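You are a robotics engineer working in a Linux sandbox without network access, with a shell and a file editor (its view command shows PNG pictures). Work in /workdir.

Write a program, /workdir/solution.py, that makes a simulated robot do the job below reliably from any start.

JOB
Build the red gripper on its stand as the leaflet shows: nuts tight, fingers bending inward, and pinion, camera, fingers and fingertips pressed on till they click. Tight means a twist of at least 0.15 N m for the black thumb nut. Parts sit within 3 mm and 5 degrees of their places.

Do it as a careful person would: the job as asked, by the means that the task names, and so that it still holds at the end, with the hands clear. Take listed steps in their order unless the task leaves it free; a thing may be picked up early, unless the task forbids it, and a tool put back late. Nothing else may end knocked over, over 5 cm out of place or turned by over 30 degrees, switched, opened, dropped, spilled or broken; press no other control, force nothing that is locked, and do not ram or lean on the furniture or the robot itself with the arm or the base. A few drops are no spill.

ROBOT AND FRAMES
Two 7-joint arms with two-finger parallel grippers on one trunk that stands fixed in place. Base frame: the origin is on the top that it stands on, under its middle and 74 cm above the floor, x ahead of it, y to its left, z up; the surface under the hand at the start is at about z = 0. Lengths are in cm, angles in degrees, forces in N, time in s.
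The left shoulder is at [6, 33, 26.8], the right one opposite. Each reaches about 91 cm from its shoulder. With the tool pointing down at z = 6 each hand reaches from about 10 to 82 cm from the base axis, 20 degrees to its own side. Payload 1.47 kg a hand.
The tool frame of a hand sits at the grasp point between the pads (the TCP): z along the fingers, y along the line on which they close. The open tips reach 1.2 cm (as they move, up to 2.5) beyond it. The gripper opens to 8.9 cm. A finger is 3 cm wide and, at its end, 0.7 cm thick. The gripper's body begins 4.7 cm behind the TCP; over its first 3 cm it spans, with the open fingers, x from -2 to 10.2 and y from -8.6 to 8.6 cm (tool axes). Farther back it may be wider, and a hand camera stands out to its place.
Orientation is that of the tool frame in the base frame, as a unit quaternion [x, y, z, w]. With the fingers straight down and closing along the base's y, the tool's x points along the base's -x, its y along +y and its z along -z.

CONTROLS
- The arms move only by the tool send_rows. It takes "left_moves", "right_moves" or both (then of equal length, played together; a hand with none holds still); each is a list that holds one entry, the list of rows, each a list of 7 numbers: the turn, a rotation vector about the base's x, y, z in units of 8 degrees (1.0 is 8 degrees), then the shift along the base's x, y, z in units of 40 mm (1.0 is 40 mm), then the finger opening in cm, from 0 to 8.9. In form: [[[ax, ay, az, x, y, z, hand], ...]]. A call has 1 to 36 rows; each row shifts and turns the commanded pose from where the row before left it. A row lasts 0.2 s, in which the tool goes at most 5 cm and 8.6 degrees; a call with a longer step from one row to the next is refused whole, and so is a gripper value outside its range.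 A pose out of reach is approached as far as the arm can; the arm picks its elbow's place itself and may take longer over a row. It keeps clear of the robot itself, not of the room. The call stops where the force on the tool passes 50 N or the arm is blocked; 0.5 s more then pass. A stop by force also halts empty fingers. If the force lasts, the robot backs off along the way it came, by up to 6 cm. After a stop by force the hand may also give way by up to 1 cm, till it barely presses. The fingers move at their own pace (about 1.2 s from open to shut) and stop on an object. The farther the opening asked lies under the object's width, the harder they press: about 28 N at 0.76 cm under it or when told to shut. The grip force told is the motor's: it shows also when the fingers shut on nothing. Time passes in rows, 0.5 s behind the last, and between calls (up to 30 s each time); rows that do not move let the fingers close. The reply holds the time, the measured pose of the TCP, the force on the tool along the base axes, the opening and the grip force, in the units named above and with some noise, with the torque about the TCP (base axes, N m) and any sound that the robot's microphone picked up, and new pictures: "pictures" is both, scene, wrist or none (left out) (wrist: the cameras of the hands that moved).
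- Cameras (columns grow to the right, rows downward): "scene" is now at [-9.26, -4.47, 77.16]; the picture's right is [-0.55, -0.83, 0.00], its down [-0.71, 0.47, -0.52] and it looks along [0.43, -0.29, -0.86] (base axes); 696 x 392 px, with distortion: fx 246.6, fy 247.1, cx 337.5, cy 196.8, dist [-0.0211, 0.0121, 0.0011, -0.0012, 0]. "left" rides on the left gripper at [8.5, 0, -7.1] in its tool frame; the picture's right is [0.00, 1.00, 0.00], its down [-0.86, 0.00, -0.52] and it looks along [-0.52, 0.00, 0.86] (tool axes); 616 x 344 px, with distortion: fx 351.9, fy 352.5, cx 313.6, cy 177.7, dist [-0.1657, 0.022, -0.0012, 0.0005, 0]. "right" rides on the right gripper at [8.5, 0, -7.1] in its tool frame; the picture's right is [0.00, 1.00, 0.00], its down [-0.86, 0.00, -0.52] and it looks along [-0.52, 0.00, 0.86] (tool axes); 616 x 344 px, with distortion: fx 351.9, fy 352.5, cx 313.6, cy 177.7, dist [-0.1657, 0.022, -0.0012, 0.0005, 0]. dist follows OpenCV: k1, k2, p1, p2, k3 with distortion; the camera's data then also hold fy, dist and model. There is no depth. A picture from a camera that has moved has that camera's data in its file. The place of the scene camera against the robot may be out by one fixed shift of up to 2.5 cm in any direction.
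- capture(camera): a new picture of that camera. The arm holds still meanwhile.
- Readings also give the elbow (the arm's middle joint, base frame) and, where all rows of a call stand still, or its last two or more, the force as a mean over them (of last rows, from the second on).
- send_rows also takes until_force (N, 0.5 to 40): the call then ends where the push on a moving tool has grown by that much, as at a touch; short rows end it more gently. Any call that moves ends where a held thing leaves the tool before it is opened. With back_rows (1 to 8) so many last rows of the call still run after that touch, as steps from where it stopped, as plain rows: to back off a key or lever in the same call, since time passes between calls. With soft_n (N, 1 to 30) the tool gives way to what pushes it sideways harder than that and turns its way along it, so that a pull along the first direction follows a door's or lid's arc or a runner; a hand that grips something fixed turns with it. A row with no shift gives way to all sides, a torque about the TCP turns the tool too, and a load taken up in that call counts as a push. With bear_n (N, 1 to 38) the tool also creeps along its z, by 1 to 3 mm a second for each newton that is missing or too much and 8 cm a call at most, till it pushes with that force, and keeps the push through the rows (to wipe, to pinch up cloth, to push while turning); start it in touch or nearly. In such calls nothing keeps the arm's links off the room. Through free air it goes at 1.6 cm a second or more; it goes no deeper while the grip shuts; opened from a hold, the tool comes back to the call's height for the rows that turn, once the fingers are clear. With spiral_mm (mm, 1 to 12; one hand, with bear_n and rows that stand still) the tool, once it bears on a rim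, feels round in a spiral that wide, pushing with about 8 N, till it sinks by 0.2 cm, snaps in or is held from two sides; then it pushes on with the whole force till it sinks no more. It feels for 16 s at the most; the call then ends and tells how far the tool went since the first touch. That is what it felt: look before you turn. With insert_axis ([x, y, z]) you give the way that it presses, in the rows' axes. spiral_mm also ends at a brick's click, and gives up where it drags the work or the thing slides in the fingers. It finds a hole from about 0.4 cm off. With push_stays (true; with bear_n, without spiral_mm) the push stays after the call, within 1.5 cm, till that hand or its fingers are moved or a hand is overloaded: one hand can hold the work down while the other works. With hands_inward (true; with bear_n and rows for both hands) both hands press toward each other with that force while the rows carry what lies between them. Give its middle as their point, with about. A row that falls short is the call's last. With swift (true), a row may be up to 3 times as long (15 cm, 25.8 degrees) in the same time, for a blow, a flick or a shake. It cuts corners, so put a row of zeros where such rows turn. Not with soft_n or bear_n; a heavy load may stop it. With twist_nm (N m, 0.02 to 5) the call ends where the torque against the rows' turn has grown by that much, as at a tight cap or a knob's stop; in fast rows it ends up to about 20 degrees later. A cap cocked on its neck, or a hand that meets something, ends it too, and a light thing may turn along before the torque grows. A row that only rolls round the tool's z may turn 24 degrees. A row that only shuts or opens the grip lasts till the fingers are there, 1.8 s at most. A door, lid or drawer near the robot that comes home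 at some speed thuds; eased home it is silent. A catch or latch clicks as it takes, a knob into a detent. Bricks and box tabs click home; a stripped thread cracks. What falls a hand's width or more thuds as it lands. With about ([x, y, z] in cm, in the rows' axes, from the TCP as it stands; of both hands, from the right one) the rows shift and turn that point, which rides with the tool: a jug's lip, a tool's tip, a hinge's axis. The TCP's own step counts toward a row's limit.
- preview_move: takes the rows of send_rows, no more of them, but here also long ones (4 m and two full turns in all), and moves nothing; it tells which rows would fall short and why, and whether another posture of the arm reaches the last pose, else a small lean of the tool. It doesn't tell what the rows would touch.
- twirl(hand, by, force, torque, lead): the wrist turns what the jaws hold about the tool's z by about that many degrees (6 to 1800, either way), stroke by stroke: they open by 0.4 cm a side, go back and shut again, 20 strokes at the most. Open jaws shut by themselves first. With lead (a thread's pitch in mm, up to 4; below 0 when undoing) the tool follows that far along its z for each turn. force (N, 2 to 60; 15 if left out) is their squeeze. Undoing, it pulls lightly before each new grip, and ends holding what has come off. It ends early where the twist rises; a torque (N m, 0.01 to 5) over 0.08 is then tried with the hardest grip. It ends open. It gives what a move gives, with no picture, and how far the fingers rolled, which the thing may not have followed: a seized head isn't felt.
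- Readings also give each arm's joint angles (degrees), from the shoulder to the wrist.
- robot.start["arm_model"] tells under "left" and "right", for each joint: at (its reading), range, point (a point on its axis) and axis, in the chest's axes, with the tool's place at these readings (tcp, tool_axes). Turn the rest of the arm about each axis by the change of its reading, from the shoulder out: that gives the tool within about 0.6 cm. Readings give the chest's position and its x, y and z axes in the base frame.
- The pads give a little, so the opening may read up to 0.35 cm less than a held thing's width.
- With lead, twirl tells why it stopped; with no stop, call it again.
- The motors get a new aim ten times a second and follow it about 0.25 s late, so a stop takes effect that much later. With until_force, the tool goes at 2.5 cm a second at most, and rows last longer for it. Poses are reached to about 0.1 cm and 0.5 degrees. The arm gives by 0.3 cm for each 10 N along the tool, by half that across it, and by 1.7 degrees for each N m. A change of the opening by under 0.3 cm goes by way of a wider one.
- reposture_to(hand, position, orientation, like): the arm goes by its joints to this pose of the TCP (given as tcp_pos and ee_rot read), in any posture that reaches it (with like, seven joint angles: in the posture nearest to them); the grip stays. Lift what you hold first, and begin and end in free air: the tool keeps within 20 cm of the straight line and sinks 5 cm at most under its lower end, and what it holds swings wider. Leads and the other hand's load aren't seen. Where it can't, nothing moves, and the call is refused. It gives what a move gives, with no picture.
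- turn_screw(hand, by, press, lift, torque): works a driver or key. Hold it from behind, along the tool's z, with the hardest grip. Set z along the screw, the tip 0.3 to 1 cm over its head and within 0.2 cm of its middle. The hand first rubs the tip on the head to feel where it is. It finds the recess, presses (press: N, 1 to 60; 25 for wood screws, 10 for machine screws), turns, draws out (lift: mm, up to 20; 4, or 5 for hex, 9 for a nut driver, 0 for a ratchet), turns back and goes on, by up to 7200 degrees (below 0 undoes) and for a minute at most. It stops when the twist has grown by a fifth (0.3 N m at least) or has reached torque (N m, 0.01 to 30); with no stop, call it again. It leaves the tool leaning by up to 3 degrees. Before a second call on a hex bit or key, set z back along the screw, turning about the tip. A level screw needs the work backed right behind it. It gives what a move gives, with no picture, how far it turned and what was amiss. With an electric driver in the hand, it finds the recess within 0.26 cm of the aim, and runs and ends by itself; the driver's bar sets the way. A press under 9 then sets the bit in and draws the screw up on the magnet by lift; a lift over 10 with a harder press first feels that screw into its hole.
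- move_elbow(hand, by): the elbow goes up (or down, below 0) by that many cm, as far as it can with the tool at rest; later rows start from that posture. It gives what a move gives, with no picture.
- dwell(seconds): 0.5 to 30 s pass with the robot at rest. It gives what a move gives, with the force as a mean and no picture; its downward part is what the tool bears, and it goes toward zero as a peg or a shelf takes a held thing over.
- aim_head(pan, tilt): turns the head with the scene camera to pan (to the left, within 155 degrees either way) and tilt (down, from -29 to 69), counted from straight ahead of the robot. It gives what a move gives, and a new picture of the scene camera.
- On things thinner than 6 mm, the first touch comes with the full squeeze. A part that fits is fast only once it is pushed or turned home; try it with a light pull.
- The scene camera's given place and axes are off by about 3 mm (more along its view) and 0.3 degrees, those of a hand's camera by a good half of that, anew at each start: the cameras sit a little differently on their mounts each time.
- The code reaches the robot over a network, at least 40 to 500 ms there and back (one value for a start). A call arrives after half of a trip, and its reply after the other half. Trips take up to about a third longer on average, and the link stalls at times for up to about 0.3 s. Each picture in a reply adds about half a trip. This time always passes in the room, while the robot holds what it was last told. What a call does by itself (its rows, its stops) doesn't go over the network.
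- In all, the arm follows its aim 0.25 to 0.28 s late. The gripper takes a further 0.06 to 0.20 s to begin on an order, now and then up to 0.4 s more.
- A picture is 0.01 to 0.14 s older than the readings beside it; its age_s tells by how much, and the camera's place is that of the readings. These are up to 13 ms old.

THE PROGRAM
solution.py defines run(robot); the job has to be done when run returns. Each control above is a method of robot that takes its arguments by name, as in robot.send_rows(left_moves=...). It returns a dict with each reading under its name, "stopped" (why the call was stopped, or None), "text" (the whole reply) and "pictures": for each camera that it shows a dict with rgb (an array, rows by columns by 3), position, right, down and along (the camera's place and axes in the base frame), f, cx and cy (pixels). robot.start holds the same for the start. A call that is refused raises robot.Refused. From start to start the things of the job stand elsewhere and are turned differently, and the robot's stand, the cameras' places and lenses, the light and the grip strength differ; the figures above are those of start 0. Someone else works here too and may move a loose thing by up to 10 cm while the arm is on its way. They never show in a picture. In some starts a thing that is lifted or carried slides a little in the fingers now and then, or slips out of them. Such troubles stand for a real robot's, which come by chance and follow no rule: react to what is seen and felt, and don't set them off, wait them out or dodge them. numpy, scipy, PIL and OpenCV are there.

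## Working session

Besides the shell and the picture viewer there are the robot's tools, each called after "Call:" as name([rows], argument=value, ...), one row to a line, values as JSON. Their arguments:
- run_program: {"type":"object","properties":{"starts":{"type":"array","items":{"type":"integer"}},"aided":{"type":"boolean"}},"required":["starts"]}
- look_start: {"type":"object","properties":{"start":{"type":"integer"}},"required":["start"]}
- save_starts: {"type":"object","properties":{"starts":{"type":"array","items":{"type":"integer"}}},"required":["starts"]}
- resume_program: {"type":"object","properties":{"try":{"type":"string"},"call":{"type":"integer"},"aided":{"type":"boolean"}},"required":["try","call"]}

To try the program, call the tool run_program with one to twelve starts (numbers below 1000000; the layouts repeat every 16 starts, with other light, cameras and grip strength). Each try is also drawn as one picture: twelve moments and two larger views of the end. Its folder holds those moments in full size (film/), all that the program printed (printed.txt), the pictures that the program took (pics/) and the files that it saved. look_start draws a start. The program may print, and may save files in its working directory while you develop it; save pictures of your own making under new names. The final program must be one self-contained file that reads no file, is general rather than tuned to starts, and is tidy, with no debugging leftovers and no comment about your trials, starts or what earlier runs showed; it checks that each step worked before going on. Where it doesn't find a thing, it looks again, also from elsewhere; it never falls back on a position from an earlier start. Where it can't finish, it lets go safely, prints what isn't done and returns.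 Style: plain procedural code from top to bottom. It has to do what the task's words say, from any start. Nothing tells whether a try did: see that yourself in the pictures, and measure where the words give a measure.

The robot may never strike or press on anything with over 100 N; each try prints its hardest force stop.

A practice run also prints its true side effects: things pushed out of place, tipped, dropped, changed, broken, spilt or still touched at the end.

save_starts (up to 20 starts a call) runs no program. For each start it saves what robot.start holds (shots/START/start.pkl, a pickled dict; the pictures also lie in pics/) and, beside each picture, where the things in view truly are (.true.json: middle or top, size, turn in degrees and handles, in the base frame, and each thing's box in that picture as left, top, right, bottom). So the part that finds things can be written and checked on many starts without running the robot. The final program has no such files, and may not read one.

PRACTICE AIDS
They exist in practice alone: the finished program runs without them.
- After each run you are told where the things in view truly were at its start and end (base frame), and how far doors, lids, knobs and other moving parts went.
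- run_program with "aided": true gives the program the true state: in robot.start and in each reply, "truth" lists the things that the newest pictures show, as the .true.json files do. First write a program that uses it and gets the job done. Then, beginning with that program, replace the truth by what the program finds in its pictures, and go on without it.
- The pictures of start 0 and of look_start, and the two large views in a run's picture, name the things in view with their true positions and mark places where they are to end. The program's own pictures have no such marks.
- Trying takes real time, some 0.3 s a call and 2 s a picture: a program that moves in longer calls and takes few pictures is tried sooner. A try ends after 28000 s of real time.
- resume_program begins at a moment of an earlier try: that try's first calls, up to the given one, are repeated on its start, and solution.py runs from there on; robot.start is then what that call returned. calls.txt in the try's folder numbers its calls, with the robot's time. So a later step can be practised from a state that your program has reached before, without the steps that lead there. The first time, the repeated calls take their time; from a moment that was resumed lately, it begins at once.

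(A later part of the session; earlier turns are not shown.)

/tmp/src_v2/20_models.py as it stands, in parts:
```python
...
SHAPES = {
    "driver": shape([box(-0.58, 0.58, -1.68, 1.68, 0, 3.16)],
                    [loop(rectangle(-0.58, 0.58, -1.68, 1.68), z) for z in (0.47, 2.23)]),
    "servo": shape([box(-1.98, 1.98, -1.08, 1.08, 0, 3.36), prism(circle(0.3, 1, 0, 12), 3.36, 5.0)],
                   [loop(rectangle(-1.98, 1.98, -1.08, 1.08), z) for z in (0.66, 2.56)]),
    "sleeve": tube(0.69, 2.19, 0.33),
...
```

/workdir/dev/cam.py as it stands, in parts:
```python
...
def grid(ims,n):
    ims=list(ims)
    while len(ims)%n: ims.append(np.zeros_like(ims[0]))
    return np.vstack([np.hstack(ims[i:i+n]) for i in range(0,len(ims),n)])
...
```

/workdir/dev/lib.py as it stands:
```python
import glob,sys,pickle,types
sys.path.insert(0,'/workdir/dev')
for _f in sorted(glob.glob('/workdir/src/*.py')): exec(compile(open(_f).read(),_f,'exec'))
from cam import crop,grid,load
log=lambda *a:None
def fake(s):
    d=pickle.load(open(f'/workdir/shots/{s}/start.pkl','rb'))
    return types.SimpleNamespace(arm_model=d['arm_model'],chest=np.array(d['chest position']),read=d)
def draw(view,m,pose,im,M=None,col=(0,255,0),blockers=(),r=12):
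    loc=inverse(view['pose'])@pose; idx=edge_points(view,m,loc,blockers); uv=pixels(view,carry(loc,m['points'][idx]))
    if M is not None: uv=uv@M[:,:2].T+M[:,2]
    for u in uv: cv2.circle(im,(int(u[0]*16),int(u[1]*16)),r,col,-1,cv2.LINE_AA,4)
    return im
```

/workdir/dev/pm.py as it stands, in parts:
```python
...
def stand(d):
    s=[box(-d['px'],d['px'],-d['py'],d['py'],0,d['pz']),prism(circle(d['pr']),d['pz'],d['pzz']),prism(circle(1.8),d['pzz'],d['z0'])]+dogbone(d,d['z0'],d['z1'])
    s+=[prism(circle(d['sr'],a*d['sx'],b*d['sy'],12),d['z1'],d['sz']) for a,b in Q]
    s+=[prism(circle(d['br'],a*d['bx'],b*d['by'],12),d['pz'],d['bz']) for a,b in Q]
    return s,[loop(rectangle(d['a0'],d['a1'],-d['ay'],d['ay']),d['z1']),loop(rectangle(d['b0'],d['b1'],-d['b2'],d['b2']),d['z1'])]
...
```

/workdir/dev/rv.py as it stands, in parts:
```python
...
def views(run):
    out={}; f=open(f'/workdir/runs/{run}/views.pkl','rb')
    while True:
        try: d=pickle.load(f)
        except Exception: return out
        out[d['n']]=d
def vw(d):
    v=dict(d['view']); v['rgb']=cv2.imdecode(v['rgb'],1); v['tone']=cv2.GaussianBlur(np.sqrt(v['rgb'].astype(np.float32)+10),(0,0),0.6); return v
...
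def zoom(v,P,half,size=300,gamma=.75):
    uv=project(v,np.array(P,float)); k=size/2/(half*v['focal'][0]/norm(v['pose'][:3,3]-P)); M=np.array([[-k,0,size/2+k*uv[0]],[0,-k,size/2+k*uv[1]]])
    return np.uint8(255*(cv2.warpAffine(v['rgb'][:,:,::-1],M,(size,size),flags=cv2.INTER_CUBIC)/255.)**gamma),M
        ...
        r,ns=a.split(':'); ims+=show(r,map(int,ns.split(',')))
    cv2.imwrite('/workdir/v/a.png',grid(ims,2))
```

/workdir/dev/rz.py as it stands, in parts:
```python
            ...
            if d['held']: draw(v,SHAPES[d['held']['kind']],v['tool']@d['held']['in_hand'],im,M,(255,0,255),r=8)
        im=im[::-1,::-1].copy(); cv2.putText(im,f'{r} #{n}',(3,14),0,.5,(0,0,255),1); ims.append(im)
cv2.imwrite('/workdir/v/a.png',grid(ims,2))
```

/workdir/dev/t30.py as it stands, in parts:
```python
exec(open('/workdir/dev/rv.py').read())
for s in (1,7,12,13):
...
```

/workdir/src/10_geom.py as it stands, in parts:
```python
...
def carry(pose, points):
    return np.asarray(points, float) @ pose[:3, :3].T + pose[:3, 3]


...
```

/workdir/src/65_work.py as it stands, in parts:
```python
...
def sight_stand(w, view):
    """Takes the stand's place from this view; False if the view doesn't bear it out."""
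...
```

```bash
cd /workdir && cat > dev/zz.py <<'E'
# zoom at a stand-frame point with and without overlay: zz.py x,y,z half run:n,n ...
exec(open('/workdir/dev/rv.py').read())
ims=[]; P=np.array(eval(sys.argv[1]),float); half=float(sys.argv[2])
for a in sys.argv[3:]:
    r,ns=a.split(':'); V=views(r)
    for n in map(int,ns.split(',')):
        n=min(V,key=lambda m:abs(m-n)); d=V[n]; v=vw(d); th=[(k,p,b) for k,p,b in d['things'] if b]
        st=[p for k,p,b in th if k=='stand'][0]
        w=SimpleNamespace(things=[dict(kind=k,pose=p,built=True) for k,p,b in th],held=d['held']); w.stand=[t for t in w.things if t['kind']=='stand'][0]
        def add_thing(w,t): pass
        sight_stand(w,v); st=w.stand['pose']
        im,M=zoom(v,carry(st,P),half,380,.65); im2=im.copy()
        B=[(SHAPES[t['kind']]['planes'],t['pose']) for t in w.things]
        H=[(SHAPES[d['held']['kind']]['planes'],v['tool']@d['held']['in_hand'])] if d['held'] else []
        for t in w.things: draw(v,SHAPES[t['kind']],t['pose'],im2,M,(0,255,0),[x for x in B if x[1] is not t['pose']]+H,r=12)
        if d['held']: draw(v,SHAPES[d['held']['kind']],H[0][1],im2,M,(255,0,255),r=12)
        cv2.putText(im,f'{r} #{n}',(3,14),0,.5,(0,0,255),1); ims+=[im,im2]
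cv2.imwrite('/workdir/v/a.png',grid(ims,4))
E
python3 dev/zz.py 0,0,7.4 2.6 016_start2:191,193,232,241 016_start7:199,201 | tail -3
```

```text
(no output)
```

View /workdir/v/a.png

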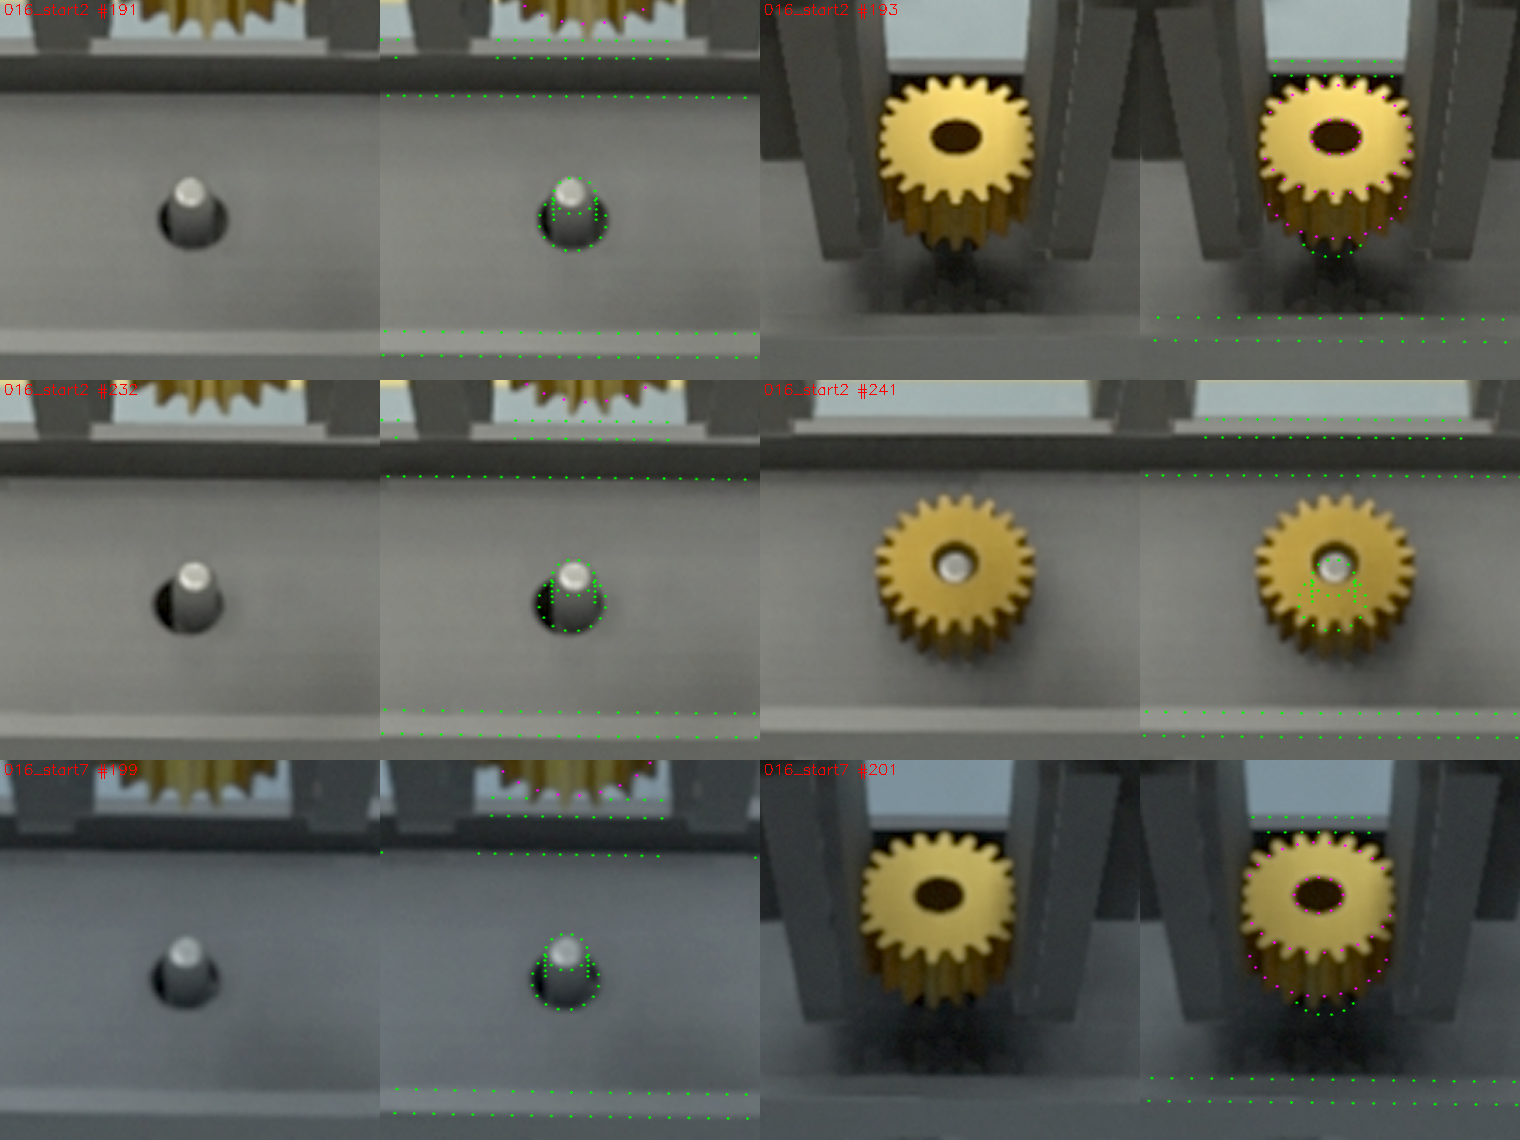

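```bash
cd /workdir && grep -h "twirl" runs/016_start13/texts.txt | head -3 | cut -c1-1200; echo; grep -h "spiral" runs/016_start12/texts.txt | head -3 | sed -E 's/(left|right)_(elbow|joint|ee_rot)[^|]*\|//g' | cut -c1-900; for s in 1 2 7 10 12 13; do grep "  built " runs/016_start$s/log.txt | awk '{k=$4; s=$NF; print k, s}' | tr '\n' ' ' | cut -c1-900; echo; done
```

```text
268 twirl {'hand': 'right', 'by': 1800, 'force': 15, 'torque': 0.22, 'lead': 0.8} time: 644.1 | left_tcp_pos: [-1.86, 78.28, 35.98] | left_ee_rot: [0.642, 0.767, 0.0, 0.0] | left_wrist_force: [0.0, 0.5, 0.1] | left_mean force: [-0.15, -0.19, -0.1] | left_torque: [0.0, 0.01, 0.02] | left_gripper_width: 3.06 | left_grasp_force: 0.1 | left_joint angles: [-96.5, -3.4, -3.2, 99.1, -0.2, 84.3, 0.4] | left_elbow: [5.46, 36.54, 56.38] | right_tcp_pos: [32.4, -21.81, 11.93] | right_ee_rot: [0.004, 1.0, -0.002, 0.007] | right_wrist_force: [0.0, 0.2, -0.3] | right_mean force: [0.1, 0.03, 0.01] | right_torque: [-0.01, 0.03, 0.0] | right_gripper_width: 3.08 | right_grasp_force: 0.1 | right_joint angles: [-23.8, -40.0, 49.9, 160.3, 37.1, 53.6, 175.3] | right_elbow: [-7.24, -22.76, 51.32] | chest position: [0.01, 0.01, 26.81] | chest axes: [[1.0, 0.0, 0.0], [0.0, 1.0, 0.0], [0.0, 0.0, 1.0]] | head pan, tilt: [0.0, 62.0] | fingers rolled: 1140.0 | strokes: 7
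269 twirl {'hand': 'right', 'by': 1800, 'force': 15, 'torque': 0.22, 'lead': 0.8} time: 722.2 | left_tcp_pos: [-1.86, 78.28, 35.97] | left_ee_rot: [0.642, 0.767, 0.0, 0.0] | left_wrist_force: [0.5, -1.0, 0.2] | left_mean force: [-0.12, -0.02, -0.21] | left_torque: [0.0, -0.03, -0.02] | left_gripper_width: 3.06 | left_grasp_force: 0.0 | left_joint angles: [-96.4, -3.4, -3.3, 99.1, -0.2, 84.3, 0.4] | left_elbow: [5.46, 36.54, 56.38] | right_tcp_pos: [32.38, -21.8, 11.54] | right_ee_rot: [-0.569, 0.823, -0.005, 0.003] | right_wrist_force: [0.0, -0.6, -0.5] | right_mean force: [0.38, 0.15, 0.24] | right_torque: [-0.04, -0.03, -0.03] | right_gripper_width: 3.08 | right_grasp_force: 0.1 | right_joint angles: [-9.7, -32.0, 35.9, 161.7, 24.2, 47.3, 115.7] | right_elbow: [-4.9, -28.2, 53.79] | chest position: [0.01, 0.01, 26.81] | chest axes: [[1.0, 0.0, 0.0], [0.0, 1.0, 0.0], [0.0, 0.0, 1.0]] | head pan, tilt: [0.0, 62.0] | fingers rolled: 1030.0 | strokes: 8 | stopped: the twist at the wrist rose to the torque asked for
286 twirl {'hand': 'right', 'by': 1800, 'force': 15, 'torque': 0.22, 'lead': 0.8} time: 819.4 | left_tcp_pos: [-1.86, 78.27, 35.97] | left_ee_rot: [0.642, 0.767, 0.0, 0.0] | left_wrist_force: [0.5, -0.3, 0.2] | left_mean force: [-0.12, 0.05, -0.05] | left_torque: [-0.02, 0.04, 0.01] | left_gripper_width: 3.06 | left_grasp_force: 0.1 | left_joint angles: [-96.3, -3.4, -3.4, 99.1, -0.2, 84.3, 0.4] | left_elbow: [5.46, 36.54, 56.38] | right_tcp_pos: [32.38, -34.19, 11.76] | right_ee_rot: [0.271, 0.962, -0.004, 0.003] | right_wrist_force: [0.0, -0.1, 0.0] | right_mean force: [-0.14, 0.05, -0.03] | right_torque: [-0.01, -0.02, -0.01] | right_gripper_width: 2.95 | right_grasp_force: 0.0 | right_joint angles: [-51.4, -49.5, 52.7, 163.2, 43.6, 60.3, 175.5] | right_elbow: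 [-3.35, -14.62, 48.11] | chest position: [0.01, 0.01, 26.81] | chest axes: [[1.0, 0.0, 0.0], [0.0, 1.0, 0.0], [0.0, 0.0, 1.0]] | head pan, tilt: [0.0, 62.0] | fingers rolled: 1050.0 | strokes: 7

117 send_rows {'bear_n': 10, 'spiral_mm': 3, 'insert_axis': [0, 0, -1]} time: 240.1 | left_tcp_pos: [32.49, 5.79, 6.64] |  left_wrist_force: [-0.6, -0.1, 0.0] | left_mean force: [-0.63, 2.56, 4.77] | left_torque: [0.03, 0.03, -0.06] | left_gripper_width: 1.39 | left_grasp_force: 27.6 |   right_tcp_pos: [-1.95, -78.28, 36.02] |  right_wrist_force: [-0.4, -1.5, -0.6] | right_mean force: [0.02, 0.06, 0.01] | right_torque: [0.02, 0.01, 0.0] | right_gripper_width: 2.32 | right_grasp_force: 0.1 |   left joints allow a turn about the tool's z of: [170.0, -170.0] | the left tool went since the first touch: [0.09, 0.07, -0.04] | chest position: [-0.02, -0.01, 26.78] | chest axes: [[1.0, 0.0, 0.0], [0.0, 1.0, 0.0], [0.0, 0.0, 1.0]] | head pan, tilt: [-0.1, 61.9] | stopped in row 2 (left hand): it sank and bears again, or is held from two sides; the commanded pose is now the measured one
188 send_rows {'bear_n': 10, 'spiral_mm': 3, 'insert_axis': [0, 0, -1]} time: 373.9 | left_tcp_pos: [29.88, 12.09, 9.75] |  left_wrist_force: [-0.7, -0.8, 1.2] | left_mean force: [-0.35, 0.02, 7.61] | left_torque: [0.01, -0.01, -0.02] | left_gripper_width: 1.87 | left_grasp_force: 27.3 |   right_tcp_pos: [-1.95, -78.28, 36.02] |  right_wrist_force: [-0.4, -0.1, -0.3] | right_mean force: [-0.03, 0.02, -0.07] | right_torque: [-0.01, 0.0, 0.01] | right_gripper_width: 2.32 | right_grasp_force: 0.0 |   left joints allow a turn about the tool's z of: [200.0, -150.0] | the left tool went since the first touch: [0.09, 0.11, -0.59] | chest position: [-0.02, -0.01, 26.78] | chest axes: [[1.0, 0.0, 0.0], [0.0, 1.0,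 0.0], [0.0, 0.0, 1.0]] | head pan, tilt: [-0.1, 61.9] | stopped in row 2 (left hand): it sank and bears again, or is held from two sides; the commanded pose is now the measured one
196 send_rows {'bear_n': 10, 'spiral_mm': 3, 'insert_axis': [0, 0, -1]} time: 393.1 | left_tcp_pos: [29.63, 11.9, 10.44] |  left_wrist_force: [0.8, 0.8, 1.2] | left_mean force: [-0.9, 1.4, 7.72] | left_torque: [0.05, -0.02, -0.04] | left_gripper_width: 1.87 | left_grasp_force: 28.2 |   right_tcp_pos: [-1.95, -78.28, 36.02] |  right_wrist_force: [0.2, -0.2, 0.4] | right_mean force: [0.01, -0.09, -0.06] | right_torque: [-0.01, 0.02, -0.02] | right_gripper_width: 2.32 | right_grasp_force: 0.1 |   left joints allow a turn about the tool's z of: [210.0, -150.0] | the left tool went since the first touch: [-0.1, -0.02, -0.01] | chest position: [-0.02, -0.01, 26.78] | chest axes: [[1.0, 0.0, 0.0], [0.0, 1.0, 0.0], [0.0, 0.0, 1.0]] | head pan, tilt: [-0.1, 61.9] | stopped in row 2 (left hand): it sank and bears again, or is held from two sides; the commanded pose is now the measured one
driver 0.718 driver 0.482 servo 0.458 servo 0.437 sleeve 0.696 sleeve 0.352 sleeve 0.805 sleeve 0.744 sleeve 0.782 sleeve 0.476 sleeve 0.803 sleeve 0.779 deck 0.752 deck 0.384 servo 0.422 servo 0.445 servo 0.481 servo 0.437 pinion 0.501 pinion 0.413 deck 0.732 slider 0.657 slider 0.201 deck 0.746 slider 0.427 slider 0.350 

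driver 0.767 driver 0.615 servo 0.485 servo 0.418 sleeve 0.866 sleeve 0.453 sleeve 0.874 sleeve 0.611 sleeve 0.824 sleeve 0.774 sleeve 0.841 sleeve 0.838 deck 0.762 deck 0.733 servo 0.476 servo 0.467 servo 0.395 servo 0.406 pinion 0.414 pinion 0.429 deck 0.802 slider 0.392 slider 0.423 deck 0.781 deck 0.743 slider 0.275 slider 0.223 cover 0.773 cover 0.435 nut 0.614 nut 0.351 nut 0.165 nut 0.154 nut 0.163 nut 0.166 nut 0.000 nut 0.000 

driver 0.636 driver 0.618 servo 0.432 servo 0.456 sleeve 0.706 sleeve 0.680 sleeve 0.771 sleeve 0.647 sleeve 0.826 sleeve 0.526 sleeve 0.824 sleeve 0.502 deck 0.678 deck 0.596 servo 0.271 pinion 0.552 pinion 0.558 deck 0.786 slider 0.706 slider 0.698 deck 0.763 slider 0.714 slider 0.675 cover 0.694 cover 0.335 nut 0.683 nut 0.666 nut 0.675 nut 0.555 nut 0.670 nut 0.570 nut 0.648 nut 0.550 cover 0.439 camera 0.509 camera 0.418 slider 0.436 finger 0.260 finger 0.315 slider 0.153 finger 0.241 finger 0.159 finger 0.280 fingertip 0.256 fingertip 0.097 finger 0.216 finger 0.189 finger 0.203 finger 0.259 finger 0.198 fingertip 0.438 fingertip 0.368 

driver 0.698 driver 0.554 servo 0.539 servo 0.486 sleeve 0.597 sleeve 0.599 sleeve 0.766 sleeve 0.597 sleeve 0.592 sleeve 0.508 sleeve 0.817 sleeve 0.718 deck 0.742 deck 0.592 servo 0.452 pinion 0.580 pinion 0.549 deck 0.748 slider 0.686 slider 0.476 deck 0.824 slider 0.786 slider 0.781 cover 0.697 cover 0.754 nut 0.662 nut 0.640 nut 0.640 nut 0.624 nut 0.663 nut 0.672 nut 0.611 nut 0.457 cover 0.402 camera 0.406 camera 0.351 

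driver 0.737 driver 0.619 servo 0.596 servo 0.492 sleeve 0.851 sleeve 0.470 sleeve 0.856 sleeve 0.451 sleeve 0.854 sleeve 0.812 sleeve 0.634 sleeve 0.601 deck 0.790 deck 0.547 servo 0.476 servo 0.311 servo 0.374 servo 0.359 servo 0.356 servo 0.330 servo 0.378 servo 0.433 servo 0.414 servo 0.351 pinion 0.398 pinion 0.387 deck 0.549 slider 0.488 slider 0.217 deck 0.287 deck 0.237 deck 0.174 

driver 0.783 driver 0.738 servo 0.525 servo 0.486 sleeve 0.742 sleeve 0.694 sleeve 0.851 sleeve 0.820 sleeve 0.817 sleeve 0.591 sleeve 0.614 sleeve 0.592 deck 0.712 deck 0.655 servo 0.334 pinion 0.563 pinion 0.517 deck 0.799 slider 0.786 slider 0.708 deck 0.781 slider 0.758 slider 0.753 cover 0.824 cover 0.436 nut 0.623 nut 0.636 nut 0.627 nut 0.648 nut 0.634 nut 0.577 nut 0.606 nut 0.383 cover 0.274 camera 0.541 camera 0.508 slider 0.293 slider 0.190 slider 0.066 slider 0.079 slider 0.056 slider 0.091 slider 0.079 slider 0.043 slider 0.067 slider 0.049 slider 0.075 slider 0.044 slider 0.072 slider 0.090 slider 0.120 slider 0.071 slider 0.050 slider 0.017 
```

```bash
cd /workdir && cat src/40_kin.py | sed -n 1,167p
```

```text
# ---------------------------------------------------------------- the robot's body and the room for it

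SHOULDERS = {"left": np.array([6.0, 33.0]), "right": np.array([6.0, -33.0])}
OTHER = {"left": "right", "right": "left"}
DOWN = np.diag([-1.0, 1.0, -1.0, 1.0])
MOUNT = nudge((8.5, 0, -7.1), (0, -31.07, 0)) @ frame(yaw=90)
WIDE = 8.9
# Ways to hold the arm, with their costs: elbow up; elbow to a side; wrist turned over, which reaches near the shoulder.
STYLES = [((0, 5, 0, 120, 0, 55, 180), 0), ((30, -15, -45, 160, -40, 35, 205), 4), ((20, -5, -35, 160, 150, -25, 0), 6),
          ((-30, -15, 45, 160, 40, 35, 155), 7), ((-20, -5, 35, 160, -150, -25, 0), 9)]


def tip_reach(opening):
    """How far the fingertips stand out beyond the TCP; the fingers swing on 5.5 cm links."""
    return np.sqrt(5.5 ** 2 - (opening / 2 - 0.9) ** 2) - 2.98


def finger_solids(opening):
    y, tip = opening / 2, tip_reach(opening)
    return [faces(prism(side * outline, z0, z1)) for side in (1, -1) for outline, z0, z1 in (
        (rectangle(-1.6, 1.6, y, y + 0.7), tip - 4.1, tip), (rectangle(-0.9, 0.9, y, y + 1.25), tip - 4.1, tip - 0.9),
        (rectangle(-1.6, 1.6, y, y + 2.5), -7, tip - 3.7))]


def hand_balls(opening):
    """The hand as balls (x, y, z, radius) in the tool frame."""
    y, tip = opening / 2, tip_reach(opening)
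    elbow = np.array([np.interp(opening, [0, 2, 5, WIDE], [4.4, 5.3, 6.5, 7.8]),
                      np.interp(opening, [0, 2, 5, WIDE], [-4.1, -4.4, -5.0, -6.7])])
    half = [(x, y + 0.32, tip - up, 0.32) for x in (-1.25, -0.62, 0, 0.62, 1.25) for up in (0.32, 0.9, 1.6, 2.4, 3.2)]
    half += [(x, y + 0.6, tip - up, 0.6) for x in (-0.35, 0.35) for up in (1.5, 2.3, 3.1)]
    half += [(x, y + 1.0, tip - 4.4, 0.85) for x in (-0.75, 0.75)]
    half += [(0, *(elbow + share * ([y + 1.1, tip - 4.4] - elbow)), 0.95) for share in (0, 0.3, 0.6)]
    half += [(x, side, -6.0, 1.45) for x in (-0.9, 0.6, 2.2) for side in (0, 2, 4)]
    half += [(0.2, 1.8, z, 3.8) for z in (-8.5, -11.5, -14.5)]
    half = np.array(half)
    boom = [(9.4, 0, -8.3, 2.2), (7, 0, -10, 1.2), (5, 0, -11.2, 1.2), (-4.2, 0, -9, 2), (-4.2, 0, -11, 2)]
    return np.vstack([half, half * [1, -1, 1, 1], boom])


def trunk_solids():
    solids = [prism(circle(4.95, corners=16), 0, 5.7), prism(circle(2.8, corners=12), 5.7, 10),
              box(-8, 7.45, -2.75, 2.75, 9.5, 10.9), prism(circle(3.45, -8, 0, 12), 7, 10.9),
              prism(circle(1.8, -0.3, 0, 12), 10, 45, circle(1.9, -8.9, 0, 12)),
              prism(circle(2, -8.9, 0, 8), 45, 70, circle(4, -13, 0, 8)), box(-22, 0, -10, 10, 68, 95)]
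    for x, y in SHOULDERS.values():
        solids += [prism(circle(6.5, x, y, 16), 0, 1.2), prism(circle(4.9, x, y, 16), 0, 30),
                   box(x - 10, x, y - 3, y + 3, 0, 7)]
    return solids


def obstacle(solid, pose=np.eye(4)):
    corners = carry(pose, solid.reshape(-1, 3))
    return dict(planes=faces(corners), low=corners.min(0), high=corners.max(0))


def forward(w, hand, angles):
    """For rows of joint angles: the tool's poses, and a point on each joint's axis with that axis."""
    model = w.arm_model[hand]
    turns = np.radians(np.atleast_2d(angles) - model["at"])
    turned, shift = np.tile(np.eye(3), (len(turns), 1, 1)), np.tile(w.chest, (len(turns), 1))
    points, axes = [], []
    for point, axis, turn in zip(np.array(model["point"]), np.array(model["axis"]), turns.T):
        cross = np.cross(np.eye(3), axis / norm(axis))
        points.append(turned @ point + shift)
        axes.append(turned @ axis)
        turned = turned @ (np.eye(3) + np.sin(turn)[:, None, None] * cross
                           + (1 - np.cos(turn))[:, None, None] * (cross @ cross))
        shift = points[-1] - turned @ point
    poses = np.tile(np.eye(4), (len(turns), 1, 1))
    poses[:, :3, :3] = turned @ np.array(model["tool_axes"]).T
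    poses[:, :3, 3] = turned @ model["tcp"] + shift
    return poses, np.stack(points, 1), np.stack(axes, 1)


def postures(w, hand, poses, style=STYLES[0][0], seed=None):
    """Joint angles for these tool poses, and how far each set keeps off the limits (below 0: out of reach)."""
    poses = np.array(poses).reshape(-1, 4, 4)
    side = 1 if hand == "right" else -1
    if seed is None:
        out = poses[:, :2, 3] - 20 * poses[:, :2, 2] - SHOULDERS[hand]
        bearing = np.degrees(np.arctan2(out[:, 1], out[:, 0]))
        yaw = np.degrees(np.arctan2(-poses[:, 0, 1], poses[:, 1, 1]))
        angles = np.tile(np.array(style, float), (len(poses), 1))
        angles[:, 0] += side * bearing
        angles[:, 6] += side * (bearing - yaw)
    else:
        angles = np.array(seed, float) + np.zeros((len(poses), 7))
    error = np.ones((len(poses), 6))
    for _ in range(30):
        live = np.flatnonzero(norm(error) > 0.02)
        if not len(live):
            break
        now, points, axes = forward(w, hand, angles[live])
        turn = Rotation.from_matrix(poses[live, :3, :3] @ now[:, :3, :3].transpose(0, 2, 1)).as_rotvec()
        error[live] = np.c_[poses[live, :3, 3] - now[:, :3, 3], 20 * turn]
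        slopes = np.concatenate([np.cross(axes, now[:, None, :3, 3] - points), 20 * axes], 2)
        slopes[:, 2] = 0
        step = np.degrees(slopes @ np.linalg.solve(slopes.transpose(0, 2, 1) @ slopes + np.eye(6), error[live, :, None]))
        angles[live] += step[..., 0] / np.maximum(1, np.abs(step).max(1) / 25)
    if seed is None:
        angles[:, [0, 6]] = wrap(angles[:, [0, 6]])
    limits = np.array(w.arm_model[hand]["range"], float)
    limits[1, 0], limits[3, 0] = -80, 20
    spare = np.minimum(angles - limits[:, 0], limits[:, 1] - angles).min(1)
    return angles, np.where(norm(error) < 0.1, spare, -99.0)


def arm_balls(w, hand, angles):
    poses, points, axes = forward(w, hand, angles)
    shoulder, elbow, wrist, flange = points[:, 1], points[:, 3], points[:, 5], points[:, 6]
    crook = wrist - axes[:, 4] * ((wrist - elbow) * axes[:, 4]).sum(1, keepdims=True)
    balls = [(shoulder + share * (elbow - shoulder), 9.0) for share in (0.4, 0.7, 1)]
    balls += [(crook + share * (wrist - crook), 7.5) for share in (0, 0.25, 0.5, 0.75, 1)]
    balls += [(flange - back * poses[:, :3, 2], 5.0) for back in (3, 7, 11)]
    return poses, np.stack([np.c_[centre, np.full(len(centre), radius)] for centre, radius in balls], 1)


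def gaps(balls, obstacles, cap=4.0):
    """For each row of balls, the least distance to the obstacles."""
    flat = balls.reshape(-1, 4)
    least = np.full(len(flat), cap)
    low, high = flat[:, :3] - flat[:, 3:] - cap, flat[:, :3] + flat[:, 3:] + cap
    lowest, highest = low.min(0), high.max(0)
    for thing in obstacles:
        if (lowest < thing["high"]).all() and (highest > thing["low"]).all():
            near = np.flatnonzero(((low < thing["high"]) & (high > thing["low"])).all(1))
            outside = norm(np.maximum(0, np.maximum(thing["low"] - flat[near, :3], flat[near, :3] - thing["high"])))
            distance = np.maximum(depth_in([thing["planes"]], flat[near, :3]), np.where(outside > 0, outside, -9))
            least[near] = np.minimum(least[near], distance - flat[near, 3])
    return least.reshape(balls.shape[:-1]).min(-1)


def placed_balls(poses, balls):
    centres = np.einsum("nij,bj->nbi", poses[:, :3, :3], balls[:, :3]) + poses[:, None, :3, 3]
    return np.concatenate([centres, np.broadcast_to(balls[:, 3:], centres.shape[:2] + (1,))], 2)


def resting(w, hand):
    """The angles at which this arm waits while the other works."""
    return w.rest.get(hand, w.read[hand + "_joint angles"])


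def room_for_arm(w, hand, angles, obstacles):
    """The least distance from the arm's links to the obstacles and the other arm, and from the hand to its upper arm."""
    poses, balls = arm_balls(w, hand, angles)
    other = arm_balls(w, OTHER[hand], resting(w, OTHER[hand]))[1][0]
    between = norm(balls[:, :, None, :3] - other[:, :3]) - balls[:, :, None, 3] - other[:, 3]
    body, shoulder = placed_balls(poses, hand_balls(3)[hand_balls(3)[:, 3] > 1.9]), np.array([*SHOULDERS[hand], 26.8])
    upper, offsets = balls[:, 2:3, :3] - shoulder, body[..., :3] - shoulder
    along = np.clip((offsets * upper).sum(2) / (upper * upper).sum(2), 0, 1)
    folded = (norm(offsets - along[..., None] * upper) - body[..., 3]).min(1) - 7.8 - 2.5 * (np.atleast_2d(angles)[:, 2] > 15)
    return np.min([gaps(balls[:, 1:], obstacles), between.min((1, 2)), folded], axis=0)


def room_for_hand(w, hand, poses, balls, obstacles):
    """The least distance from these balls of the hand to the obstacles, the other arm, the columns and the bench."""
    placed = placed_balls(np.array(poses).reshape(-1, 4, 4), balls)
    pose, links = arm_balls(w, OTHER[hand], resting(w, OTHER[hand]))
    least = gaps(placed, obstacles)
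    above, keep_off = np.maximum(0, placed[..., 2] - 28), placed[..., 3] + np.where(placed[..., 3] > 0.7, 7.6, 6.3)
    for shoulder in SHOULDERS.values():
        least = np.minimum(least, (np.hypot(norm(placed[..., :2] - shoulder), above) - keep_off).min(1))
    big = placed[:, balls[:, 3] > 0.9]
    for ball in np.vstack([links[0], np.r_[carry(pose[0], [2, 0, -7]), 11.0]]):
        least = np.minimum(least, (norm(big[..., :3] - ball[:3]) - big[..., 3] - ball[3]).min(1))
    return np.minimum(least, (big[..., 2] - big[..., 3]).min(1))
```

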